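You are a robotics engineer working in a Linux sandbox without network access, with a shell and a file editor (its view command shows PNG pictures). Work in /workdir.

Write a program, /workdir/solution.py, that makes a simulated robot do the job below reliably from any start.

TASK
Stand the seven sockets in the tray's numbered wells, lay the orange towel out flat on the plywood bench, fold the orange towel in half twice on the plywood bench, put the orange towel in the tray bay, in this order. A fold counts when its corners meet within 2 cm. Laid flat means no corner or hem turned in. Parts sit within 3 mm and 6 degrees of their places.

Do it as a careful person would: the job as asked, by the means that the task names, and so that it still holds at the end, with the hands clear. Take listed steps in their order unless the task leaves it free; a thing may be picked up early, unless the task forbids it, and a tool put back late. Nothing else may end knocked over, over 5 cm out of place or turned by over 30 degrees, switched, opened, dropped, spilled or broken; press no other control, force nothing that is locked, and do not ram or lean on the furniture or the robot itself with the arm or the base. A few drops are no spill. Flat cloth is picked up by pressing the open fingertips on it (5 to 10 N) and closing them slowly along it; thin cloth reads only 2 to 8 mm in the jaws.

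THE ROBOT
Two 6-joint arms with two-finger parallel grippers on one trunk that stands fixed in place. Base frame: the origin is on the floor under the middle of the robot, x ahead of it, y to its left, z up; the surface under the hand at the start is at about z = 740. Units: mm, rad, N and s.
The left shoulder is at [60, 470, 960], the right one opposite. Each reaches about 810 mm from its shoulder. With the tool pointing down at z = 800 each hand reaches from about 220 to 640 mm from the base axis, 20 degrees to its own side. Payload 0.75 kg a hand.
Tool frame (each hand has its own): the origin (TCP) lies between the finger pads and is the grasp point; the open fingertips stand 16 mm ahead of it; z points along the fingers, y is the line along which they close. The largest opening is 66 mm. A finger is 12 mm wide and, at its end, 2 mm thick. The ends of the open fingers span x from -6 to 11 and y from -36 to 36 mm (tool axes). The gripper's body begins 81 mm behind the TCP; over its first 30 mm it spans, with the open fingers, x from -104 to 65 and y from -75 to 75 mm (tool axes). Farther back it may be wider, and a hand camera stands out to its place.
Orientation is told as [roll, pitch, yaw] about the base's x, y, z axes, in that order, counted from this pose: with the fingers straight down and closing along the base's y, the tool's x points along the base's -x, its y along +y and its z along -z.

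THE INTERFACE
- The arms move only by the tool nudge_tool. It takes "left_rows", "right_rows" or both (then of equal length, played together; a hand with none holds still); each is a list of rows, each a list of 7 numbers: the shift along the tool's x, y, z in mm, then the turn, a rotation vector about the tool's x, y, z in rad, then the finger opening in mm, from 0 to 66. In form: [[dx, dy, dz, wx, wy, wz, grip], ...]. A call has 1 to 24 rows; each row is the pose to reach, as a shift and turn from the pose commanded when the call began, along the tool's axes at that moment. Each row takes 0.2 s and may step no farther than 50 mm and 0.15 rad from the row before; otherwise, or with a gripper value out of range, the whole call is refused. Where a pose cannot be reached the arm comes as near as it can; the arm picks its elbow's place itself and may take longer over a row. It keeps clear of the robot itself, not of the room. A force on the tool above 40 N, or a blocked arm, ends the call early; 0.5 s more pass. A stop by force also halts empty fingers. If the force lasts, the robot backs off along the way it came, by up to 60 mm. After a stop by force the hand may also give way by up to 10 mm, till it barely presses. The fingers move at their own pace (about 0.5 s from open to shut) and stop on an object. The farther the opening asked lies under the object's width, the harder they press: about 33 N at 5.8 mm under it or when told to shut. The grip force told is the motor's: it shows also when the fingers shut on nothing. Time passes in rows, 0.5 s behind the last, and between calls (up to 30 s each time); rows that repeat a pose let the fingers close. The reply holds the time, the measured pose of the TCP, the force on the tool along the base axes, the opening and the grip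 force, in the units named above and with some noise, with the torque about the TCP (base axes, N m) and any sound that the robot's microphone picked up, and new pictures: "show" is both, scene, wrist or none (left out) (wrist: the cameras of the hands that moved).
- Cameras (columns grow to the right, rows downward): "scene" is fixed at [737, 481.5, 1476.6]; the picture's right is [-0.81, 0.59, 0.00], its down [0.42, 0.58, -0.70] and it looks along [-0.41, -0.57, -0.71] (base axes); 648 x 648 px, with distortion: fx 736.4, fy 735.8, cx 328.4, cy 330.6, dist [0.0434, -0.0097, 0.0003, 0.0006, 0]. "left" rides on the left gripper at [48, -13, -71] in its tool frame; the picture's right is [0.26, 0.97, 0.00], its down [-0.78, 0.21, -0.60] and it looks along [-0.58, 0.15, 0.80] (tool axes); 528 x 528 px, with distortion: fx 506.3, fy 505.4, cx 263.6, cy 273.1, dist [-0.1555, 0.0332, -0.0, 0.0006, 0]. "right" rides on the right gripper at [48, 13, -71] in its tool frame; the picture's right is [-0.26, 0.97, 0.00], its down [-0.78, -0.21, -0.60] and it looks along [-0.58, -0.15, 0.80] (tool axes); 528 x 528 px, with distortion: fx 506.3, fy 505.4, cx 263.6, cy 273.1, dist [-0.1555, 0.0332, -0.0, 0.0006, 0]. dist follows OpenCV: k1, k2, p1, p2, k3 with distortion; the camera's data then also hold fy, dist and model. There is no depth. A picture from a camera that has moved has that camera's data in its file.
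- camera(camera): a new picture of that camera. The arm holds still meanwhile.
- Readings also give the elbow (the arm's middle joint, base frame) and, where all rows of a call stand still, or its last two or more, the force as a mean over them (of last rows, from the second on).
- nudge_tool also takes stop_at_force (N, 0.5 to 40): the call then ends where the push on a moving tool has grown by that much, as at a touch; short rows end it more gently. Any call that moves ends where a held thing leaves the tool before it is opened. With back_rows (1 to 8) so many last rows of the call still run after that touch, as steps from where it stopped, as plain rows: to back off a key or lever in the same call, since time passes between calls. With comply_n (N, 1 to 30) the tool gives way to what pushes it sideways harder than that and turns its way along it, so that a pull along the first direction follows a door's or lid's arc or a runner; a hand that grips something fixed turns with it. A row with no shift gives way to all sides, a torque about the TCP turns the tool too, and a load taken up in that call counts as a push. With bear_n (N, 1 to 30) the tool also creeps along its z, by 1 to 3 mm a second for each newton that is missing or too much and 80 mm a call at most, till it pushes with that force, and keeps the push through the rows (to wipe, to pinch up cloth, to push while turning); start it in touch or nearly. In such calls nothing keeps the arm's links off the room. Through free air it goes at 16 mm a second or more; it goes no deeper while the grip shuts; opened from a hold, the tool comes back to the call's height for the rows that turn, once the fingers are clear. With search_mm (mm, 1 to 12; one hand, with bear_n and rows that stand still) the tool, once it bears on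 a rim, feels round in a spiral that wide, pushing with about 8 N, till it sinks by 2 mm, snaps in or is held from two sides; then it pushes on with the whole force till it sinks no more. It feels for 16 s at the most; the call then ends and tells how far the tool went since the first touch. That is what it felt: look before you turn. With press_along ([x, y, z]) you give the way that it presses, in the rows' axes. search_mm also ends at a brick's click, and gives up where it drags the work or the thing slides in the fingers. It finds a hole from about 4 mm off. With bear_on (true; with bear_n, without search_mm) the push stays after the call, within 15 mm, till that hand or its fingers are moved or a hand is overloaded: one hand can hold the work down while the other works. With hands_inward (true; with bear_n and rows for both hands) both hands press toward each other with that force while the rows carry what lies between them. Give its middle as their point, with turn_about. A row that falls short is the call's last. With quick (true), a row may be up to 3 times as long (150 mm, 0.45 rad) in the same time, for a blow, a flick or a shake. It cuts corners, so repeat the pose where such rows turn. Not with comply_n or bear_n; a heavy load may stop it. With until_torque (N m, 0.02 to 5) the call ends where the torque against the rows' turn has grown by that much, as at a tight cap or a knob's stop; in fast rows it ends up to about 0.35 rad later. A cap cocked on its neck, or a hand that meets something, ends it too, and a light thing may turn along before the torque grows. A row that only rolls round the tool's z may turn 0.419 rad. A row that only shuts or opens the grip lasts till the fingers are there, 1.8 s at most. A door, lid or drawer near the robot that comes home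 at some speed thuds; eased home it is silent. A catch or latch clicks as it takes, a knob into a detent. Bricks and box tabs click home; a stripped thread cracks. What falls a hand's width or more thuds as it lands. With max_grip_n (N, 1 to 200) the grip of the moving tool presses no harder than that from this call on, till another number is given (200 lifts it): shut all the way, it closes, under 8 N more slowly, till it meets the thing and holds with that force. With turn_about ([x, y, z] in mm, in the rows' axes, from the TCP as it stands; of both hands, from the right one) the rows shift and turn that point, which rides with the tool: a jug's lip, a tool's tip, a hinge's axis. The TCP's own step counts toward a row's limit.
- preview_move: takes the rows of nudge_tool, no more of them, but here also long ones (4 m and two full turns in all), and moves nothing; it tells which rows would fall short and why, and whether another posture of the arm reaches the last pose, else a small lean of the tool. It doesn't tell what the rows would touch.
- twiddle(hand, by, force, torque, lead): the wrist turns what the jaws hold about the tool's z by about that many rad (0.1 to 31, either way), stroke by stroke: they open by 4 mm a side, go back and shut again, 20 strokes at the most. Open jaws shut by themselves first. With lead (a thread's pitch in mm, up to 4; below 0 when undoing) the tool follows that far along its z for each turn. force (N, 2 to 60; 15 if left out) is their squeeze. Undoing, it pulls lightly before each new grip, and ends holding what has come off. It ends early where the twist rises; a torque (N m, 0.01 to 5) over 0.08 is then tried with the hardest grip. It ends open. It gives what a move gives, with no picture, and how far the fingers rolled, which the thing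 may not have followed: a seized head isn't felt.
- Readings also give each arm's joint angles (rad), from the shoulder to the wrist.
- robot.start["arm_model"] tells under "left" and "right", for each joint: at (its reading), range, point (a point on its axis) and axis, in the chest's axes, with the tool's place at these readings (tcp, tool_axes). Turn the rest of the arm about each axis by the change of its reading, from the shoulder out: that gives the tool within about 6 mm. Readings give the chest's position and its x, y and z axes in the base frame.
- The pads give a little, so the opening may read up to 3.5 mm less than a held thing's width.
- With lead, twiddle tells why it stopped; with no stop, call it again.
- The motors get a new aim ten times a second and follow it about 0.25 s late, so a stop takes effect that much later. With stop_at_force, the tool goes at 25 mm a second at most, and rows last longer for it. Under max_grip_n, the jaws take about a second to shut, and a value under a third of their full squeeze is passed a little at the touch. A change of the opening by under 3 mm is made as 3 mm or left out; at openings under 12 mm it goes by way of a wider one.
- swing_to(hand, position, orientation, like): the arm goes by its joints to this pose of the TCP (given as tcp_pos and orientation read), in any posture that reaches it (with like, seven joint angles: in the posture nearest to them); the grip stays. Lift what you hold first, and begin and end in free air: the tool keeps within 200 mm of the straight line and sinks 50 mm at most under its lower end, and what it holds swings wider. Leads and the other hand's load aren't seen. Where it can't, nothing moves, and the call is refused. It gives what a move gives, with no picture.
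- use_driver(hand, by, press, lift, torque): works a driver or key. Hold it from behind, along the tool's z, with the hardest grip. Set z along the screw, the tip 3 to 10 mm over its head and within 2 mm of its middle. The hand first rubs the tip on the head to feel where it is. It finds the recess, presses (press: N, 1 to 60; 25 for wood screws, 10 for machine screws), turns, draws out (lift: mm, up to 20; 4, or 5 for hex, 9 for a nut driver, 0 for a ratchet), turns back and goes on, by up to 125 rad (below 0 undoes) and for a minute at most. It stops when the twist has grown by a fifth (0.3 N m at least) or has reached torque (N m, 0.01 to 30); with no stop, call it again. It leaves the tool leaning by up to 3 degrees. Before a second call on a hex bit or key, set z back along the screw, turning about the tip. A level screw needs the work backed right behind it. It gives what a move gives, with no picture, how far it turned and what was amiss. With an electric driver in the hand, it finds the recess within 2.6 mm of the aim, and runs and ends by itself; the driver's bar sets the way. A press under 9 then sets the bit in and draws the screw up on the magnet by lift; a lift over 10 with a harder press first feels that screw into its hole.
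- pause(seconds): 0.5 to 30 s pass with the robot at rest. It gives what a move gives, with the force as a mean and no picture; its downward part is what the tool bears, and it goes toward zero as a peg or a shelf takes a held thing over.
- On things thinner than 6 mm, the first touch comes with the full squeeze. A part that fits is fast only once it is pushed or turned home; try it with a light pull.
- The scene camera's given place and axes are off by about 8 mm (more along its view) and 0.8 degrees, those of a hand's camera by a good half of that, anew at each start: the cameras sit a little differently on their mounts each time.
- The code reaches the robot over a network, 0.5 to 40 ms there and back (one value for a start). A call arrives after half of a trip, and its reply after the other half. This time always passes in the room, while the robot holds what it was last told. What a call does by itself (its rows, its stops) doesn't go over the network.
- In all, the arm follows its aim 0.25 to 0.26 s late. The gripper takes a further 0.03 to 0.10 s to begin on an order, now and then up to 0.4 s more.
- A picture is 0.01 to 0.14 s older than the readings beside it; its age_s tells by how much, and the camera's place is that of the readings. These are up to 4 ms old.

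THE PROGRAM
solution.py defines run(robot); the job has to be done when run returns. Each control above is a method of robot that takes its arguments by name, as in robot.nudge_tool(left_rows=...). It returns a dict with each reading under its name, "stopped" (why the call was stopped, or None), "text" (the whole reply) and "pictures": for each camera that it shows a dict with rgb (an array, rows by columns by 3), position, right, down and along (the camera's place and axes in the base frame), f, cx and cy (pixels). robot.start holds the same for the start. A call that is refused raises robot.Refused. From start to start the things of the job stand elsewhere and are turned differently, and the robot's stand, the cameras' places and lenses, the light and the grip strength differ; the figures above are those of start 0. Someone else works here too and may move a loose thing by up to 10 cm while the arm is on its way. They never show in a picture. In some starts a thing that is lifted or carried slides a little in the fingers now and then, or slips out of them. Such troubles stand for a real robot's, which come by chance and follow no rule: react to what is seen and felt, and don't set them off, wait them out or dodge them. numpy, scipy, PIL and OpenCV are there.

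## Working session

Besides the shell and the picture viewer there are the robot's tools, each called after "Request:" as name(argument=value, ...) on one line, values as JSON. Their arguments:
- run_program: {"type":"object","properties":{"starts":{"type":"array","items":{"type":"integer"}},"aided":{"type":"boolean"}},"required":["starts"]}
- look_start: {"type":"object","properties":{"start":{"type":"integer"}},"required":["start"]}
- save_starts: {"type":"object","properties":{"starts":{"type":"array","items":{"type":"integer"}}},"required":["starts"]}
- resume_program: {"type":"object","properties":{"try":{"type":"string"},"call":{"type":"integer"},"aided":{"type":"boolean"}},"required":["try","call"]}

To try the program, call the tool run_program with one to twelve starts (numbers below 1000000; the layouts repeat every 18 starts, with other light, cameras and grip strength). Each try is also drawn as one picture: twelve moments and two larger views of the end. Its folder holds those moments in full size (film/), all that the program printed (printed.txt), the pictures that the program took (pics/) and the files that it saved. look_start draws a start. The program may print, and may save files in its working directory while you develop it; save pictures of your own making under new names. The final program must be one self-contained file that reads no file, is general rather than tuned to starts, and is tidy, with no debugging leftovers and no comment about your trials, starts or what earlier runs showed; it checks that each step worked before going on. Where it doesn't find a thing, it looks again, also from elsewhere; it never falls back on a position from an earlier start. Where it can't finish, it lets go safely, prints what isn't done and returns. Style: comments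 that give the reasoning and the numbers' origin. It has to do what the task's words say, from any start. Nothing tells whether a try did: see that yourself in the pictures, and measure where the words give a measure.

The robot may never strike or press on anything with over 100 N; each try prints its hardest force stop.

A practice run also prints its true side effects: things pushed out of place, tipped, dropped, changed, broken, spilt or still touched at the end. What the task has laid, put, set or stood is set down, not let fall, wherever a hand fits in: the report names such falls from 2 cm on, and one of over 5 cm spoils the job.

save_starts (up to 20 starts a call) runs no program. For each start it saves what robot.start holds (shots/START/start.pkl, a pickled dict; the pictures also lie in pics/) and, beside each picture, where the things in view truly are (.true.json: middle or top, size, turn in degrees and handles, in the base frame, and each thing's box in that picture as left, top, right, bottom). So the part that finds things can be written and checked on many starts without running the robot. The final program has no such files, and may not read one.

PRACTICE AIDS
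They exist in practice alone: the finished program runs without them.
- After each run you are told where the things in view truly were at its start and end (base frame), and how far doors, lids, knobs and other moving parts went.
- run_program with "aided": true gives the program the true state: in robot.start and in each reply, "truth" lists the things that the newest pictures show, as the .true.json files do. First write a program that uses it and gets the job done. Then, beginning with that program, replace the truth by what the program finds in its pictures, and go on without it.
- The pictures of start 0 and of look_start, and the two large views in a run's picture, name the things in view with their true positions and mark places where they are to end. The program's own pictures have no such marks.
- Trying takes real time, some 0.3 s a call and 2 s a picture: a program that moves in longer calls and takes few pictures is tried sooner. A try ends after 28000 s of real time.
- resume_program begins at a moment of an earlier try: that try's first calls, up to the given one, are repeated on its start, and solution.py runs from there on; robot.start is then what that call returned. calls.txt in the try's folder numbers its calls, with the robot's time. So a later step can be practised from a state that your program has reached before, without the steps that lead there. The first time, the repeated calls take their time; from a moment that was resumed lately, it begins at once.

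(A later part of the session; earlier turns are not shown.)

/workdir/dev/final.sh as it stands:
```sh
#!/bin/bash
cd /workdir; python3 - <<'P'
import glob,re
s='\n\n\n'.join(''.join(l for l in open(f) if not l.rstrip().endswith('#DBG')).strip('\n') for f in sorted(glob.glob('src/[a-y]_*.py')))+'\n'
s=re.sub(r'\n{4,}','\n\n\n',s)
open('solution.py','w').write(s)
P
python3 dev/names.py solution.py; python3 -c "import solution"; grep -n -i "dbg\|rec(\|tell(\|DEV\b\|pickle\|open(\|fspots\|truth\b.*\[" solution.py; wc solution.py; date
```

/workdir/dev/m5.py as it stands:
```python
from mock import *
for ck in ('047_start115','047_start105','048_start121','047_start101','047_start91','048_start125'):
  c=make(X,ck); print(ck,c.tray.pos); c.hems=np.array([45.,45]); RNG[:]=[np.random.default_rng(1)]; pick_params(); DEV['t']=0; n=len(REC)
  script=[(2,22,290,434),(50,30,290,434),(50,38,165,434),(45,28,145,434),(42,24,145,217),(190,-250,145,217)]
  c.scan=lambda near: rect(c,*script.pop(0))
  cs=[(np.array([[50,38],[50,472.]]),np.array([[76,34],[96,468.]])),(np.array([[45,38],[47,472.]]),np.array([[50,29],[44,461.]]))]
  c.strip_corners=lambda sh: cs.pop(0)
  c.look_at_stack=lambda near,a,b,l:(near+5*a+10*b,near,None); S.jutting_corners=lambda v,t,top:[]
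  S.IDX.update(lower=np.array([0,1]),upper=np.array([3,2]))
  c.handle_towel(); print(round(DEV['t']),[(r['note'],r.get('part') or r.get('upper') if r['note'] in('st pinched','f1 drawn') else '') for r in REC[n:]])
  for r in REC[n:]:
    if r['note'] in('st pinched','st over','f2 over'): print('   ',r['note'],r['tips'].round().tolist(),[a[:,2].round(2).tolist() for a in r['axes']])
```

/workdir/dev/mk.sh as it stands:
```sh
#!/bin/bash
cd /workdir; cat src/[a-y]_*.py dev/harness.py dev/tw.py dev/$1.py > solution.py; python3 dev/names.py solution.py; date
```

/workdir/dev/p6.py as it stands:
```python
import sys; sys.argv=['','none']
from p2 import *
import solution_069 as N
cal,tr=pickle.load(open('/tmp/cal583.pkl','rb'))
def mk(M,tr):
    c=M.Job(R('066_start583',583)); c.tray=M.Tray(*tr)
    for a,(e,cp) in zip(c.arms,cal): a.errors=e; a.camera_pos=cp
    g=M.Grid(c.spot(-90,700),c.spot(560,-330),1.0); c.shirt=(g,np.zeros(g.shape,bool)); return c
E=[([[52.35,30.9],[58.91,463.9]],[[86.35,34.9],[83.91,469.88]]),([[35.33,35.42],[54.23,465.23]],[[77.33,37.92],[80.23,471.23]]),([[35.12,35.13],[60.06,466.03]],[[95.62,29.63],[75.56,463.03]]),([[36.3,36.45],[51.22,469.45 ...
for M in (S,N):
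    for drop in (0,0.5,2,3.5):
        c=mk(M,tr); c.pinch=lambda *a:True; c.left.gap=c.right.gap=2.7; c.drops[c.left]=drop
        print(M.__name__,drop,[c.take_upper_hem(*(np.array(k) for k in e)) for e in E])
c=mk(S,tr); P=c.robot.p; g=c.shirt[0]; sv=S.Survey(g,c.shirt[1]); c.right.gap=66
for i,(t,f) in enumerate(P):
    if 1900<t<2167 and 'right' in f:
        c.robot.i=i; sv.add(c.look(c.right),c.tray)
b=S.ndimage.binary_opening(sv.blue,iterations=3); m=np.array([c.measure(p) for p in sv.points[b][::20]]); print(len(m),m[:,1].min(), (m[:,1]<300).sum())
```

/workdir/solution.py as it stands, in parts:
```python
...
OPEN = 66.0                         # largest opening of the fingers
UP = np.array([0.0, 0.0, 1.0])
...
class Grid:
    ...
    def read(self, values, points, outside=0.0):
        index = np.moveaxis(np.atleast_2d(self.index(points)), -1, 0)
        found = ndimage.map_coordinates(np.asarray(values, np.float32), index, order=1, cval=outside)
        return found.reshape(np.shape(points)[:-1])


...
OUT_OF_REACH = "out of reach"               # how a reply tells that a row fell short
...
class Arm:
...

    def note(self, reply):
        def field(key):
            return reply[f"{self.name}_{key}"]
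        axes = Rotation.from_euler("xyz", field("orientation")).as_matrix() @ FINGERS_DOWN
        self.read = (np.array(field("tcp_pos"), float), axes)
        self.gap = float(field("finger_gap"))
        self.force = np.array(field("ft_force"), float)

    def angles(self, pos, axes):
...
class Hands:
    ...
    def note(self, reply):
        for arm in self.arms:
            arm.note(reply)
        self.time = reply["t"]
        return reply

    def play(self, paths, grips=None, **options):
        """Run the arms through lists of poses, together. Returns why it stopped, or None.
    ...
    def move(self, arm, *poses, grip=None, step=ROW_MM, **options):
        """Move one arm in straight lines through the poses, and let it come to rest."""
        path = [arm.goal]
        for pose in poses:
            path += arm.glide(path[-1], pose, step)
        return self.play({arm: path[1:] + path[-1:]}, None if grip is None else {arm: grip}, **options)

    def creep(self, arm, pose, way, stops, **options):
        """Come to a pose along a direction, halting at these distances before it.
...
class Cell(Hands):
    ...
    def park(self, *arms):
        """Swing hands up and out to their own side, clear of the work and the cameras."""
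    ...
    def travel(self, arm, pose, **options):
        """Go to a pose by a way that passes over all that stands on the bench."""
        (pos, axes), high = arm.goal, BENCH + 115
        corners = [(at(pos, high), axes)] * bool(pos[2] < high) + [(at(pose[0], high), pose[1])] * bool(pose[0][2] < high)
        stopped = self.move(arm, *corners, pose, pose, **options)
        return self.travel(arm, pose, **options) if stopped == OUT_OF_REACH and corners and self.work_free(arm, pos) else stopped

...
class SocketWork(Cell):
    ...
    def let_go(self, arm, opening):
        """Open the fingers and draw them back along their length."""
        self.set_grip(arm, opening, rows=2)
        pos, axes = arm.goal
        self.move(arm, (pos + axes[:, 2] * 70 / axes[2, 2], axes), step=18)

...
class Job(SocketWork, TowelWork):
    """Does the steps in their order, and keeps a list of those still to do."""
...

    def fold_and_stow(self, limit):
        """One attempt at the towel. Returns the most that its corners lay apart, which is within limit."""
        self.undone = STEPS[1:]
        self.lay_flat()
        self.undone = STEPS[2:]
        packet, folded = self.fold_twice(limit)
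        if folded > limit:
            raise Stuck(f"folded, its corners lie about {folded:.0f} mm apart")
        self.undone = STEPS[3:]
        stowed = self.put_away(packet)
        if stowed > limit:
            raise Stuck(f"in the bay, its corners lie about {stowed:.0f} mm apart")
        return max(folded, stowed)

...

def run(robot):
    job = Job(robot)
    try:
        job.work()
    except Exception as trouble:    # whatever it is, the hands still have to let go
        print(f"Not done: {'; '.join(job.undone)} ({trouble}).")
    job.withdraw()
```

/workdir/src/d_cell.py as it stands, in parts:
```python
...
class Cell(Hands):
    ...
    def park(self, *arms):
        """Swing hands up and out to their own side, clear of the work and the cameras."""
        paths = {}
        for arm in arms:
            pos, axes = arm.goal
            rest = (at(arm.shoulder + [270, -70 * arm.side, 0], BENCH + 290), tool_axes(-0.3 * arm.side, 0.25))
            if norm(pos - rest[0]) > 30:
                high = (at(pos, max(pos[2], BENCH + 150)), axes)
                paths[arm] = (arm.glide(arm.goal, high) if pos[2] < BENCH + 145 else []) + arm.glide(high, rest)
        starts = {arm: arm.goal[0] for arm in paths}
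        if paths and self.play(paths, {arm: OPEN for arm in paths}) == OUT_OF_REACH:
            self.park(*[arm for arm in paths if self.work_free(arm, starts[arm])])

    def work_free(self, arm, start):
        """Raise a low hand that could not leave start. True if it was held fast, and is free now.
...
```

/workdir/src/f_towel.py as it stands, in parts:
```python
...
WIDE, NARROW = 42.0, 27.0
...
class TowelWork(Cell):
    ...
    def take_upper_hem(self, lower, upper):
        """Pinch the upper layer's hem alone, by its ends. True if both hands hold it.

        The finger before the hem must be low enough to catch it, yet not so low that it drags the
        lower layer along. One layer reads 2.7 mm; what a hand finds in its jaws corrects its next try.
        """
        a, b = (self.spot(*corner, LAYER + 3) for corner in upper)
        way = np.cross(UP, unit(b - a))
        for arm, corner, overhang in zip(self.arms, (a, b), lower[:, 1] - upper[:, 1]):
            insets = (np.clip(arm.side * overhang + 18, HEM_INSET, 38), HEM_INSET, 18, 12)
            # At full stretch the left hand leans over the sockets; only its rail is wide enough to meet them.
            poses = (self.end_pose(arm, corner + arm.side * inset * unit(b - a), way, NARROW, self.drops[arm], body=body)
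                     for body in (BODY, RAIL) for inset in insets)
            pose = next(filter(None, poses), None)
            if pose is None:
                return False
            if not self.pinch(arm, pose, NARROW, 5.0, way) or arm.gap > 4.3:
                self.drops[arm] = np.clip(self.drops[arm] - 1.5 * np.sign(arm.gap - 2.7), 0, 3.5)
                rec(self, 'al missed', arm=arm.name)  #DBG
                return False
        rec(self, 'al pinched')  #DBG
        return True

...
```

```bash
cd /workdir; python3 - <<'P'
def sub(f,a,b):
    s=open(f).read(); assert s.count(a)==1,(f,a,s.count(a)); open(f,'w').write(s.replace(a,b))
F='src/f_towel.py'
sub(F,'''way, NARROW, self.drops[arm], body=body)
                     for body in (BODY, RAIL) for inset in insets)''','''way, NARROW, drop, body=body)
                     for drop in (self.drops[arm], 2.0) for body in (BODY, RAIL) for inset in insets)''')
P
dev/final.sh; cp solution.py solution_069.py; (cd dev; sed -i '/^c=mk(S,tr); P=/,$d' p6.py; python3 p6.py | grep 069)
python3 - <<'P'
src=open('/workdir/solution_069.py').read()
src=src.replace('''def run(robot):
''','''def probe(robot):
    import time
    print("clock", time.time())
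    c = Job(robot); arm = c.left
    c.park(*c.arms)
    def fix(a):
        u, _, v = np.linalg.svd(np.array(a)); return u @ v
    over = (np.array([342.7, -3.4, 827.6]), fix([[0.67012, 0.00067, 0.74221], [0.01791, -0.99973, -0.01531], [0.74197, 0.02361, -0.67005]]))
    low = (np.array([341.0, -9.8, 766.1]), fix([[0.67653, 0.00362, 0.7364], [0.03738, -0.99881, -0.02942], [0.73549, 0.04737, -0.67587]]))
    for how, dx in (("travel", 0), ("park", 0), ("park", 12)):
        c.move(arm, (over[0] + [dx, 0, 60], over[1]))
        c.creep(arm, (low[0] + [dx, 0, 0], low[1]), -UP, (30, 12, 3, -2))
        c.let_go(arm, 30); print(how, dx, "let go", arm.read[0])
        print(c.travel(arm, (np.array([330., 100, 950]), over[1])) if how == "travel" else c.park(arm), arm.read[0], c.time)
    print("clock", time.time())


def run(robot):
    if "truth" in robot.start:
        return probe(robot)
''')
open('/workdir/solution.py','w').write(src)
P
python3 -c "import solution"
```

```text
  2437  17985 134583 solution.py
solution_069 0 [True, True, True, True]
solution_069 0.5 [True, True, True, True]
solution_069 2 [True, True, True, True]
solution_069 3.5 [True, True, True, True]
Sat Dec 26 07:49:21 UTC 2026
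```

Request:
run_program(starts=[632], aided=true)

```text
start 632: the program ran to its end; ended at 60 s after 35 calls; force stops 0; side effects: none; picture: runs/069_start632/film.png
truly, at the start (base frame, mm): eleven millimetre socket middle [325.0, -57.0, 758.0], turned 30.0 degrees; thirteen millimetre socket middle [354.0, 191.0, 759.0], turned 61.0 degrees; fifteen millimetre socket middle [308.0, 195.0, 760.0], turned 0.0 degrees; seventeen millimetre socket middle [377.0, 263.0, 760.0], turned -69.0 degrees; nineteen millimetre socket middle [338.0, 6.0, 761.0], turned 1.0 degrees; twenty-two millimetre socket middle [383.0, 71.0, 762.0], turned 100.0 degrees; twenty-four millimetre socket middle [395.0, -58.0, 762.0], turned -160.0 degrees; orange towel middle [556.0, -116.0, 761.0], its own corners [[589.0, -135.0, 743.0], [633.0, -26.0, 743.0], [396.0, -118.0, 745.0], [583.0, -251.0, 743.0]], 27% lying open; plywood bench top [650.0, 10.0, 740.0], turned 90.0 degrees; tray bay top [577.0, 173.0, 748.0], turned -90.0 degrees; call-out tray middle [552.0, 173.0, 760.0], turned -90.0 degrees
truly, at the end (base frame, mm): eleven millimetre socket middle [319.0, -60.0, 748.0], turned -13.0 degrees; thirteen millimetre socket middle [354.0, 191.0, 759.0], turned 61.0 degrees; fifteen millimetre socket middle [308.0, 195.0, 760.0], turned 0.0 degrees; seventeen millimetre socket middle [377.0, 263.0, 760.0], turned -69.0 degrees; nineteen millimetre socket middle [337.0, 4.0, 761.0], turned -1.0 degrees; twenty-two millimetre socket middle [383.0, 71.0, 762.0], turned 100.0 degrees; twenty-four millimetre socket middle [395.0, -58.0, 762.0], turned -160.0 degrees; orange towel middle [556.0, -116.0, 761.0], its own corners [[589.0, -135.0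, 743.0], [633.0, -26.0, 743.0], [396.0, -118.0, 745.0], [583.0, -251.0, 743.0]], 27% lying open; plywood bench top [650.0, 10.0, 740.0], turned 90.0 degrees; tray bay top [577.0, 173.0, 748.0], turned -90.0 degrees; red tape gun middle [508.0, 419.0, 769.0], turned 2.0 degrees; blue t-shirt middle [527.0, -592.0, 768.0], its own corners (two of the hem, then the upper outer ends) [[441.0, -593.0, 741.0], [552.0, -556.0, 741.0], [426.0, -733.0, 748.0], [479.0, -472.0, 741.0]], the middle of its top edge [669.0, -656.0, 742.0], 21% lying open; call-out tray middle [552.0, 173.0, 760.0], turned -90.0 degrees
clock 1798271386.4939318
travel 0 let go [341.4  -8.9 756.9]
None [328.2 102.1 945.8] 19.4
park 0 let go [340.9  -9.7 763.6]
None [ 327.2  401.2 1020. ] 36.6
park 12 let go [343.9  -4.6 757.4]
None [ 330.1  398.2 1025.5] 59.7
clock 1798271435.3101573
```

```bash
cd /workdir; python3 - <<'P'
def sub(f,a,b):
    s=open(f).read(); assert s.count(a)==1,(f,a,s.count(a)); open(f,'w').write(s.replace(a,b))
sub('src/d_cell.py','''        if paths and self.play(paths, {arm: OPEN for arm in paths}) == OUT_OF_REACH:
            self.park(*[arm for arm in paths if self.work_free(arm, starts[arm])])
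''','''        stopped = paths and self.play(paths, {arm: OPEN for arm in paths})
        if stopped == OUT_OF_REACH and any(self.work_free(arm, starts[arm]) for arm in paths):
            self.park(*arms)
''')
P
dev/mk.sh t19; (cd dev; timeout 100 python3 m5.py 2>&1 | grep -c "st over \[") ; dev/final.sh; cp solution.py solution_final.py
python3 - <<'P'
src=open('/workdir/solution_final.py').read()
a='''    def fold_and_stow(self, limit):
'''
assert src.count(a)==1
src=src.replace(a,'''    def note(self, reply):
        super().note(reply)
        if 0 < __import__("time").time() - 1798275150 < 270 and not hasattr(self, "cut"):
            self.cut = True
            raise TimeoutError("practice time is over")
        return reply

'''+a)
open('/workdir/solution.py','w').write(src)
P
python3 -c "import solution"; diff solution.py solution_final.py; date -u -d @1798275150; for s in 720 743 764 786 808 821 841; do echo -n "$s:$((s%18)) "; done
```

```text
6
  2438  17988 134614 solution.py
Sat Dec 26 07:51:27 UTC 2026
2374,2380d2373
<     def note(self, reply):
<         super().note(reply)
<         if 0 < __import__("time").time() - 1798275150 < 270 and not hasattr(self, "cut"):
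<             self.cut = True
<             raise TimeoutError("practice time is over")
<         return reply
< 
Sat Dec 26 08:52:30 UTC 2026
720:0 743:5 764:8 786:12 808:16 821:11 841:13 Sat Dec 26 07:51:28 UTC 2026
```

Request:
run_program(starts=[720,743,764,786,808,821,841])

```text
start 720: the program ran to its end; ended at 1062 s after 538 calls; force stops 0; side effects: none; picture: runs/070_start720/film.png
truly, at the start (base frame, mm): eleven millimetre socket middle [329.0, 24.0, 758.0], turned -109.0 degrees; thirteen millimetre socket middle [319.0, -224.0, 759.0], turned -147.0 degrees; fifteen millimetre socket middle [295.0, 210.0, 760.0], turned -49.0 degrees; seventeen millimetre socket middle [326.0, 152.0, 760.0], turned 106.0 degrees; nineteen millimetre socket middle [317.0, 74.0, 761.0], turned 0.0 degrees; twenty-two millimetre socket middle [310.0, 261.0, 762.0], turned -85.0 degrees; twenty-four millimetre socket middle [315.0, -83.0, 762.0], turned 14.0 degrees; orange towel middle [524.0, -190.0, 761.0], its own corners [[568.0, -199.0, 743.0], [568.0, -84.0, 743.0], [385.0, -269.0, 743.0], [617.0, -289.0, 743.0]], 27% lying open; plywood bench top [600.0, -40.0, 740.0], turned 90.0 degrees; tray bay top [527.0, 123.0, 748.0], turned -90.0 degrees; call-out tray middle [502.0, 123.0, 760.0], turned -90.0 degrees; red tape gun middle [459.0, 369.0, 769.0], turned 2.0 degrees; brown carton right bottom flap middle [370.0, 540.0, 744.0], turned to -0.0 degrees (shut 90.0, open 0.0)
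truly, at the end (base frame, mm): eleven millimetre socket middle [407.0, 254.0, 766.0], turned -76.0 degrees; thirteen millimetre socket middle [407.0, 221.0, 767.0], turned -129.0 degrees; fifteen millimetre socket middle [407.0, 188.0, 768.0], turned -22.0 degrees; seventeen millimetre socket middle [407.0, 150.0, 768.0], turned 107.0 degrees; nineteen millimetre socket middle [406.0, 111.0, 769.0], turned 7.0 degrees; twenty-two millimetre socket middle [406.0, 68.0, 770.0], turned -96.0 degrees; twenty-four millimetre socket middle [406.0, 21.0, 770.0], turned 23.0 degrees; orange towel middle [419.0, -159.0, 754.0], its own corners [[373.0, -88.0, 743.0], [526.0, -280.0, 743.0], [499.0, -333.0, 753.0], [413.0, -154.0, 749.0]], 31% lying open; plywood bench top [600.0, -40.0, 740.0], turned 90.0 degrees; tray bay top [532.0, 131.0, 748.0], turned -90.0 degrees; red tape gun middle [459.0, 369.0, 769.0], turned 2.0 degrees; brown carton right bottom flap middle [370.0, 540.0, 744.0], turned to -0.0 degrees (shut 90.0, open 0.0); brown carton back bottom flap middle [366.0, 575.0, 751.0], turned to 0.0 degrees (shut 90.0, open 0.0); brown carton right wall middle [455.0, 540.0, 744.0], turned to 2.0 degrees (shut 90.0, open 0.0); brown carton back wall middle [455.0, 575.0, 751.0], turned to 178.0 degrees (shut 90.0, open 0.0); brown carton right top flap middle [540.0, 540.0, 744.0], turned to -0.0 degrees (shut 90.0, open 0.0)
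truly, parts that move: brown carton right bottom flap turns from 90 (shut) to 0 (open) degrees: -0 at the start, -0 to -0 on the way, -0 at the end; brown carton back bottom flap turns from 90 (shut) to 0 (open) degrees: 0 at the start, 0 to 0 on the way, 0 at the end; brown carton right wall turns from 90 (shut) to 0 (open) degrees: 2 at the start, 2 to 2 on the way, 2 at the end; brown carton back wall turns from 90 (shut) to 0 (open) degrees: 178 at the start, 178 to 178 on the way, 178 at the end; brown carton right top flap turns from 90 (shut) to 0 (open) degrees: -0 at the start, -0 to -0 on the way, -0 at the end
Beginning the towel again after 681 s: folded, its corners lie about 19 mm apart.
Not done: lay the towel out flat; fold the towel twice; put the towel in the bay (practice time is over).

start 743: the program ran to its end; ended at 1033 s after 511 calls; force stops 0; side effects: none; picture: runs/070_start743/film.png
truly, at the start (base frame, mm): eleven millimetre socket middle [397.0, -36.0, 758.0], turned -57.0 degrees; thirteen millimetre socket middle [324.0, 151.0, 759.0], turned 146.0 degrees; fifteen millimetre socket middle [278.0, 187.0, 760.0], turned 63.0 degrees; seventeen millimetre socket middle [318.0, 313.0, 760.0], turned 11.0 degrees; nineteen millimetre socket middle [333.0, 209.0, 761.0], turned -94.0 degrees; twenty-two millimetre socket middle [314.0, 96.0, 762.0], turned -91.0 degrees; twenty-four millimetre socket middle [306.0, -30.0, 762.0], turned -78.0 degrees; orange towel middle [526.0, -178.0, 762.0], its own corners [[566.0, -189.0, 743.0], [585.0, -76.0, 743.0], [380.0, -226.0, 744.0], [587.0, -297.0, 743.0]], 26% lying open; plywood bench top [600.0, 10.0, 740.0], turned 90.0 degrees; tray bay top [527.0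, 173.0, 748.0], turned -90.0 degrees; call-out tray middle [502.0, 173.0, 760.0], turned -90.0 degrees
truly, at the end (base frame, mm): eleven millimetre socket middle [403.0, 301.0, 766.0], turned -28.0 degrees; thirteen millimetre socket middle [402.0, 270.0, 767.0], turned 133.0 degrees; fifteen millimetre socket middle [402.0, 236.0, 768.0], turned 62.0 degrees; seventeen millimetre socket middle [401.0, 199.0, 768.0], turned 6.0 degrees; nineteen millimetre socket middle [400.0, 159.0, 769.0], turned -98.0 degrees; twenty-two millimetre socket middle [400.0, 115.0, 770.0], turned -79.0 degrees; twenty-four millimetre socket middle [399.0, 70.0, 770.0], turned -77.0 degrees; orange towel middle [455.0, -197.0, 747.0], its own corners [[414.0, -106.0, 743.0], [308.0, 20.0, 743.0], [504.0, -174.0, 743.0], [598.0, -424.0, 743.0]], 67% lying open; plywood bench top [600.0, 10.0, 740.0], turned 90.0 degrees; tray bay top [526.0, 178.0, 748.0], turned -91.0 degrees; red tape gun middle [458.0, 419.0, 769.0], turned 2.0 degrees; brown carton right bottom flap middle [370.0, 590.0, 744.0], turned to -0.0 degrees (shut 90.0, open 0.0); brown carton back bottom flap middle [366.0, 625.0, 751.0], turned to 0.0 degrees (shut 90.0, open 0.0); blue t-shirt middle [477.0, -592.0, 768.0], its own corners (two of the hem, then the upper outer ends) [[391.0, -593.0, 741.0], [502.0, -556.0, 741.0], [376.0, -733.0, 748.0], [429.0, -472.0, 741.0]], the middle of its top edge [619.0, -656.0, 742.0], 21% lying open; brown carton back wall middle [455.0, 625.0, 751.0], turned to 178.0 degrees (shut 90.0, open 0.0); call-out tray middle [500.0, 178.0, 760.0], turned -91.0 degrees
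truly, parts that move: brown carton right bottom flap turns from 90 (shut) to 0 (open) degrees: -0 at the start, -0 to -0 on the way, -0 at the end; brown carton back bottom flap turns from 90 (shut) to 0 (open) degrees: 0 at the start, 0 to 0 on the way, 0 at the end; brown carton back wall turns from 90 (shut) to 0 (open) degrees: 178 at the start, 178 to 178 on the way, 178 at the end; brown carton right top flap turns from 90 (shut) to 0 (open) degrees: -0 at the start, -0 to -0 on the way, -0 at the end; brown carton right wall turns from 90 (shut) to 0 (open) degrees: 2 at the start, 2 to 2 on the way, 2 at the end; brown carton back top flap turns from 90 (shut) to 0 (open) degrees: 0 at the start, 0 to 0 on the way, 0 at the end
Beginning the towel again after 770 s: in the bay, its corners lie about 19 mm apart.
Not done: lay the towel out flat; fold the towel twice; put the towel in the bay (practice time is over).

start 764: the program ran to its end; ended at 1072 s after 558 calls; force stops 0; side effects: none; picture: runs/070_start764/film.png
truly, at the start (base frame, mm): eleven millimetre socket middle [273.0, -187.0, 758.0], turned -107.0 degrees; thirteen millimetre socket middle [301.0, 139.0, 759.0], turned -90.0 degrees; fifteen millimetre socket middle [334.0, 213.0, 760.0], turned 82.0 degrees; seventeen millimetre socket middle [317.0, 271.0, 760.0], turned -90.0 degrees; nineteen millimetre socket middle [297.0, 68.0, 761.0], turned 46.0 degrees; twenty-two millimetre socket middle [444.0, -63.0, 762.0], turned -17.0 degrees; twenty-four millimetre socket middle [294.0, -115.0, 762.0], turned -125.0 degrees; orange towel middle [514.0, -196.0, 758.0], its own corners [[562.0, -204.0, 743.0], [588.0, -92.0, 743.0], [367.0, -216.0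, 744.0], [551.0, -346.0, 743.0]], 32% lying open; plywood bench top [600.0, -40.0, 740.0], turned 90.0 degrees; tray bay top [527.0, 123.0, 748.0], turned -90.0 degrees; call-out tray middle [502.0, 123.0, 760.0], turned -90.0 degrees; red tape gun middle [459.0, 369.0, 769.0], turned 2.0 degrees
truly, at the end (base frame, mm): eleven millimetre socket middle [403.0, 245.0, 766.0], turned -72.0 degrees; thirteen millimetre socket middle [403.0, 214.0, 767.0], turned -61.0 degrees; fifteen millimetre socket middle [403.0, 180.0, 768.0], turned 93.0 degrees; seventeen millimetre socket middle [402.0, 142.0, 768.0], turned -96.0 degrees; nineteen millimetre socket middle [402.0, 103.0, 769.0], turned 68.0 degrees; twenty-two millimetre socket middle [402.0, 59.0, 770.0], turned 8.0 degrees; twenty-four millimetre socket middle [402.0, 14.0, 770.0], turned -104.0 degrees; orange towel middle [413.0, -166.0, 764.0], its own corners [[359.0, -191.0, 743.0], [464.0, -196.0, 742.0], [489.0, -116.0, 743.0], [375.0, -141.0, 754.0]], 22% lying open; plywood bench top [600.0, -40.0, 740.0], turned 90.0 degrees; tray bay top [527.0, 124.0, 748.0], turned -90.0 degrees; red tape gun middle [459.0, 369.0, 769.0], turned 2.0 degrees; blue t-shirt middle [476.0, -643.0, 768.0], its own corners (two of the hem, then the upper outer ends) [[391.0, -644.0, 741.0], [502.0, -606.0, 741.0], [375.0, -783.0, 748.0], [429.0, -522.0, 741.0]], the middle of its top edge [619.0, -707.0, 742.0], 21% lying open; call-out tray middle [502.0, 124.0, 760.0], turned -90.0 degrees
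truly, parts that move: brown carton right wall turns from 90 (shut) to 0 (open) degrees: 2 at the start, 2 to 2 on the way, 2 at the end; brown carton back wall turns from 90 (shut) to 0 (open) degrees: 178 at the start, 178 to 178 on the way, 178 at the end; brown carton back top flap turns from 90 (shut) to 0 (open) degrees: 0 at the start, 0 to 0 on the way, 0 at the end; brown carton right bottom flap turns from 90 (shut) to 0 (open) degrees: -0 at the start, -0 to -0 on the way, -0 at the end; brown carton back bottom flap turns from 90 (shut) to 0 (open) degrees: 0 at the start, 0 to 0 on the way, 0 at the end; brown carton right top flap turns from 90 (shut) to 0 (open) degrees: -0 at the start, -0 to -0 on the way, -0 at the end
Beginning the towel again after 974 s: in the bay, its corners lie about 20 mm apart.
Not done: lay the towel out flat; fold the towel twice; put the towel in the bay (practice time is over).

start 786: the program ran to its end; ended at 844 s after 475 calls; force stops 0; side effects: none; picture: runs/070_start786/film.png
truly, at the start (base frame, mm): eleven millimetre socket middle [275.0, 27.0, 758.0], turned -63.0 degrees; thirteen millimetre socket middle [288.0, -163.0, 759.0], turned 158.0 degrees; fifteen millimetre socket middle [314.0, 212.0, 760.0], turned 65.0 degrees; seventeen millimetre socket middle [295.0, 272.0, 760.0], turned -81.0 degrees; nineteen millimetre socket middle [278.0, 149.0, 761.0], turned -111.0 degrees; twenty-two millimetre socket middle [335.0, 159.0, 762.0], turned 3.0 degrees; twenty-four millimetre socket middle [376.0, -77.0, 762.0], turned -151.0 degrees; orange towel middle [515.0, -184.0, 760.0], its own corners [[551.0, -208.0, 743.0], [595.0, -102.0, 743.0], [357.0, -210.0,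 744.0], [552.0, -319.0, 743.0]], 27% lying open; plywood bench top [600.0, -40.0, 740.0], turned 90.0 degrees; tray bay top [527.0, 123.0, 748.0], turned -90.0 degrees; call-out tray middle [502.0, 123.0, 760.0], turned -90.0 degrees; red tape gun middle [459.0, 369.0, 769.0], turned 2.0 degrees
truly, at the end (base frame, mm): eleven millimetre socket middle [403.0, 245.0, 766.0], turned -9.0 degrees; thirteen millimetre socket middle [403.0, 214.0, 767.0], turned 164.0 degrees; fifteen millimetre socket middle [403.0, 179.0, 768.0], turned 75.0 degrees; seventeen millimetre socket middle [403.0, 142.0, 768.0], turned -65.0 degrees; nineteen millimetre socket middle [402.0, 103.0, 769.0], turned -75.0 degrees; twenty-two millimetre socket middle [403.0, 59.0, 770.0], turned -9.0 degrees; twenty-four millimetre socket middle [403.0, 13.0, 770.0], turned -141.0 degrees; orange towel middle [522.0, 122.0, 760.0], its own corners [[469.0, 232.0, 769.0], [459.0, 237.0, 762.0], [461.0, 236.0, 755.0], [454.0, 227.0, 752.0]], 26% lying open; plywood bench top [600.0, -40.0, 740.0], turned 90.0 degrees; tray bay top [528.0, 123.0, 748.0], turned -90.0 degrees; red tape gun middle [459.0, 369.0, 769.0], turned 2.0 degrees; brown carton right wall middle [455.0, 540.0, 744.0], turned to 2.0 degrees (shut 90.0, open 0.0); brown carton back wall middle [455.0, 575.0, 751.0], turned to 178.0 degrees (shut 90.0, open 0.0); blue t-shirt middle [476.0, -643.0, 768.0], its own corners (two of the hem, then the upper outer ends) [[391.0, -644.0, 741.0], [502.0, -606.0, 741.0], [375.0, -783.0, 748.0], [429.0, -522.0, 741.0]], the middle of its top edge [619.0, -707.0, 742.0], 21% lying open; call-out tray middle [502.0, 123.0, 760.0], turned -90.0 degrees
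truly, parts that move: brown carton right wall turns from 90 (shut) to 0 (open) degrees: 2 at the start, 2 to 2 on the way, 2 at the end; brown carton back wall turns from 90 (shut) to 0 (open) degrees: 178 at the start, 178 to 178 on the way, 178 at the end; brown carton back top flap turns from 90 (shut) to 0 (open) degrees: 0 at the start, 0 to 0 on the way, 0 at the end; brown carton right bottom flap turns from 90 (shut) to 0 (open) degrees: -0 at the start, -0 to -0 on the way, -0 at the end; brown carton back bottom flap turns from 90 (shut) to 0 (open) degrees: 0 at the start, 0 to 0 on the way, 0 at the end; brown carton right top flap turns from 90 (shut) to 0 (open) degrees: -0 at the start, -0 to -0 on the way, -0 at the end
Done: the sockets stand in their wells, and the towel lies in the bay with its corners within about 14 mm.

start 808: the program ran to its end; ended at 839 s after 456 calls; force stops 0; side effects: none; picture: runs/070_start808/film.png
truly, at the start (base frame, mm): eleven millimetre socket middle [304.0, 14.0, 758.0], turned -152.0 degrees; thirteen millimetre socket middle [381.0, -65.0, 759.0], turned -107.0 degrees; fifteen millimetre socket middle [328.0, 258.0, 760.0], turned -125.0 degrees; seventeen millimetre socket middle [331.0, 199.0, 760.0], turned 32.0 degrees; nineteen millimetre socket middle [292.0, 139.0, 761.0], turned 61.0 degrees; twenty-two millimetre socket middle [440.0, -87.0, 762.0], turned -82.0 degrees; twenty-four millimetre socket middle [323.0, -68.0, 762.0], turned -69.0 degrees; orange towel middle [515.0, -188.0, 758.0], its own corners [[561.0, -195.0, 743.0], [587.0, -86.0, 743.0], [370.0, -212.0, 744.0], [558.0, -349.0, 743.0]], 31% lying open; plywood bench top [600.0, -40.0, 740.0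], turned 90.0 degrees; tray bay top [527.0, 123.0, 748.0], turned -90.0 degrees; call-out tray middle [502.0, 123.0, 760.0], turned -90.0 degrees; red tape gun middle [459.0, 369.0, 769.0], turned 2.0 degrees
truly, at the end (base frame, mm): eleven millimetre socket middle [403.0, 245.0, 766.0], turned -119.0 degrees; thirteen millimetre socket middle [403.0, 214.0, 767.0], turned -127.0 degrees; fifteen millimetre socket middle [403.0, 179.0, 768.0], turned -127.0 degrees; seventeen millimetre socket middle [402.0, 142.0, 768.0], turned 39.0 degrees; nineteen millimetre socket middle [402.0, 103.0, 769.0], turned 83.0 degrees; twenty-two millimetre socket middle [402.0, 59.0, 770.0], turned -50.0 degrees; twenty-four millimetre socket middle [402.0, 13.0, 770.0], turned -61.0 degrees; orange towel middle [521.0, 129.0, 761.0], its own corners [[463.0, 246.0, 759.0], [467.0, 245.0, 773.0], [459.0, 234.0, 751.0], [462.0, 242.0, 754.0]], 25% lying open; plywood bench top [600.0, -40.0, 740.0], turned 90.0 degrees; tray bay top [527.0, 124.0, 748.0], turned -90.0 degrees; red tape gun middle [459.0, 369.0, 769.0], turned 2.0 degrees; brown carton right wall middle [455.0, 540.0, 744.0], turned to 2.0 degrees (shut 90.0, open 0.0); brown carton back wall middle [455.0, 575.0, 751.0], turned to 178.0 degrees (shut 90.0, open 0.0); blue t-shirt middle [476.0, -643.0, 768.0], its own corners (two of the hem, then the upper outer ends) [[391.0, -644.0, 741.0], [502.0, -606.0, 741.0], [375.0, -783.0, 748.0], [429.0, -522.0, 741.0]], the middle of its top edge [619.0, -707.0, 742.0], 21% lying open; call-out tray middle [502.0, 124.0, 760.0], turned -90.0 degrees
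truly, parts that move: brown carton back top flap turns from 90 (shut) to 0 (open) degrees: 0 at the start, 0 to 0 on the way, 0 at the end; brown carton right wall turns from 90 (shut) to 0 (open) degrees: 2 at the start, 2 to 2 on the way, 2 at the end; brown carton back wall turns from 90 (shut) to 0 (open) degrees: 178 at the start, 178 to 178 on the way, 178 at the end; brown carton right bottom flap turns from 90 (shut) to 0 (open) degrees: -0 at the start, -0 to -0 on the way, -0 at the end; brown carton back bottom flap turns from 90 (shut) to 0 (open) degrees: 0 at the start, 0 to 0 on the way, 0 at the end; brown carton right top flap turns from 90 (shut) to 0 (open) degrees: -0 at the start, -0 to -0 on the way, -0 at the end
Done: the sockets stand in their wells, and the towel lies in the bay with its corners within about 16 mm.

start 821: the program ran to its end; ended at 1097 s after 573 calls; force stops 1, the hardest at 40 N; side effects: none; picture: runs/070_start821/film.png
truly, at the start (base frame, mm): eleven millimetre socket middle [373.0, 64.0, 758.0], turned -134.0 degrees; thirteen millimetre socket middle [321.0, -17.0, 759.0], turned 43.0 degrees; fifteen millimetre socket middle [348.0, 115.0, 760.0], turned 88.0 degrees; seventeen millimetre socket middle [387.0, 107.0, 760.0], turned 180.0 degrees; nineteen millimetre socket middle [349.0, 161.0, 761.0], turned 49.0 degrees; twenty-two millimetre socket middle [382.0, 5.0, 762.0], turned 97.0 degrees; twenty-four millimetre socket middle [386.0, -213.0, 762.0], turned 0.0 degrees; orange towel middle [527.0, -201.0, 762.0], its own corners [[557.0, -231.0, 743.0], [619.0, -133.0, 743.0], [378.0, -192.0, 744.0], [561.0, -327.0, 743.0]], 25% lying open; plywood bench top [650.0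, -40.0, 740.0], turned 90.0 degrees; tray bay top [577.0, 123.0, 748.0], turned -90.0 degrees; call-out tray middle [552.0, 123.0, 760.0], turned -90.0 degrees
truly, at the end (base frame, mm): eleven millimetre socket middle [452.0, 245.0, 766.0], turned -122.0 degrees; thirteen millimetre socket middle [452.0, 213.0, 767.0], turned 76.0 degrees; fifteen millimetre socket middle [454.0, 179.0, 768.0], turned 68.0 degrees; seventeen millimetre socket middle [452.0, 142.0, 768.0], turned -172.0 degrees; nineteen millimetre socket middle [452.0, 102.0, 769.0], turned 55.0 degrees; twenty-two millimetre socket middle [452.0, 60.0, 770.0], turned 105.0 degrees; twenty-four millimetre socket middle [452.0, 11.0, 770.0], turned 3.0 degrees; orange towel middle [523.0, -263.0, 755.0], its own corners [[386.0, -54.0, 744.0], [590.0, -168.0, 743.0], [561.0, -456.0, 743.0], [539.0, -325.0, 743.0]], 38% lying open; plywood bench top [650.0, -40.0, 740.0], turned 90.0 degrees; tray bay top [577.0, 123.0, 748.0], turned -90.0 degrees; brown carton right bottom flap middle [420.0, 540.0, 744.0], turned to -0.0 degrees (shut 90.0, open 0.0); red tape gun middle [509.0, 369.0, 769.0], turned 2.0 degrees; brown carton back bottom flap middle [416.0, 575.0, 751.0], turned to 0.0 degrees (shut 90.0, open 0.0); blue t-shirt middle [526.0, -643.0, 768.0], its own corners (two of the hem, then the upper outer ends) [[441.0, -644.0, 741.0], [552.0, -606.0, 741.0], [425.0, -783.0, 748.0], [479.0, -522.0, 741.0]], the middle of its top edge [669.0, -707.0, 742.0], 21% lying open; call-out tray middle [552.0, 123.0, 760.0], turned -90.0 degrees
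truly, parts that move: brown carton right bottom flap turns from 90 (shut) to 0 (open) degrees: -0 at the start, -0 to -0 on the way, -0 at the end; brown carton back bottom flap turns from 90 (shut) to 0 (open) degrees: 0 at the start, 0 to 0 on the way, 0 at the end; brown carton back top flap turns from 90 (shut) to 0 (open) degrees: 0 at the start, 0 to 0 on the way, 0 at the end; brown carton back wall turns from 90 (shut) to 0 (open) degrees: 178 at the start, 178 to 178 on the way, 178 at the end; brown carton right wall turns from 90 (shut) to 0 (open) degrees: 2 at the start, 2 to 2 on the way, 2 at the end; brown carton right top flap turns from 90 (shut) to 0 (open) degrees: -0 at the start, -0 to -0 on the way, -0 at the end
Beginning the towel again after 991 s: in the bay, its corners lie about 28 mm apart.
Not done: lay the towel out flat; fold the towel twice; put the towel in the bay (practice time is over).

start 841: the program ran to its end; ended at 1065 s after 570 calls; force stops 0; side effects: none; picture: runs/070_start841/film.png
truly, at the start (base frame, mm): eleven millimetre socket middle [301.0, 3.0, 758.0], turned 15.0 degrees; thirteen millimetre socket middle [299.0, -65.0, 759.0], turned 82.0 degrees; fifteen millimetre socket middle [304.0, 151.0, 760.0], turned 153.0 degrees; seventeen millimetre socket middle [314.0, 211.0, 760.0], turned -66.0 degrees; nineteen millimetre socket middle [284.0, 56.0, 761.0], turned 141.0 degrees; twenty-two millimetre socket middle [384.0, -125.0, 762.0], turned -111.0 degrees; twenty-four millimetre socket middle [304.0, -127.0, 762.0], turned -112.0 degrees; orange towel middle [533.0, -265.0, 762.0], its own corners [[567.0, -297.0, 743.0], [624.0, -198.0, 743.0], [384.0, -265.0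, 744.0], [549.0, -397.0, 743.0]], 26% lying open; plywood bench top [600.0, -90.0, 740.0], turned 90.0 degrees; tray bay top [527.0, 73.0, 748.0], turned -90.0 degrees; call-out tray middle [502.0, 73.0, 760.0], turned -90.0 degrees; red tape gun middle [459.0, 319.0, 769.0], turned 2.0 degrees
truly, at the end (base frame, mm): eleven millimetre socket middle [402.0, 194.0, 766.0], turned 37.0 degrees; thirteen millimetre socket middle [402.0, 163.0, 767.0], turned 87.0 degrees; fifteen millimetre socket middle [402.0, 129.0, 768.0], turned 165.0 degrees; seventeen millimetre socket middle [403.0, 91.0, 768.0], turned -76.0 degrees; nineteen millimetre socket middle [403.0, 51.0, 769.0], turned 124.0 degrees; twenty-two millimetre socket middle [403.0, 8.0, 770.0], turned -95.0 degrees; twenty-four millimetre socket middle [404.0, -39.0, 770.0], turned -98.0 degrees; orange towel middle [397.0, -313.0, 746.0], its own corners [[302.0, -94.0, 743.0], [342.0, -105.0, 754.0], [356.0, -535.0, 751.0], [312.0, -531.0, 747.0]], 58% lying open; plywood bench top [600.0, -90.0, 740.0], turned 90.0 degrees; tray bay top [528.0, 73.0, 748.0], turned -90.0 degrees; red tape gun middle [459.0, 319.0, 769.0], turned 2.0 degrees; blue t-shirt middle [476.0, -693.0, 768.0], its own corners (two of the hem, then the upper outer ends) [[391.0, -694.0, 741.0], [502.0, -656.0, 741.0], [375.0, -833.0, 748.0], [429.0, -572.0, 741.0]], the middle of its top edge [619.0, -757.0, 742.0], 21% lying open
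truly, parts that move: brown carton right wall turns from 90 (shut) to 0 (open) degrees: 2 at the start, 2 to 2 on the way, 2 at the end; brown carton back wall turns from 90 (shut) to 0 (open) degrees: 178 at the start, 178 to 178 on the way, 178 at the end; brown carton back top flap turns from 90 (shut) to 0 (open) degrees: 0 at the start, 0 to 0 on the way, 0 at the end; brown carton right bottom flap turns from 90 (shut) to 0 (open) degrees: -0 at the start, -0 to -0 on the way, -0 at the end; brown carton back bottom flap turns from 90 (shut) to 0 (open) degrees: 0 at the start, 0 to 0 on the way, 0 at the end; brown carton front bottom flap turns from 90 (shut) to 0 (open) degrees: 0 at the start, 0 to 0 on the way, 0 at the end
Beginning the towel again after 688 s: folded, its corners lie about 22 mm apart.
Not done: lay the towel out flat; fold the towel twice; put the towel in the bay (practice time is over).
```

```bash
cd /workdir; cp solution.py solution_070_guard.py; cp solution_final.py solution.py; python3 -c "import solution"
```

```text
(no output)
```

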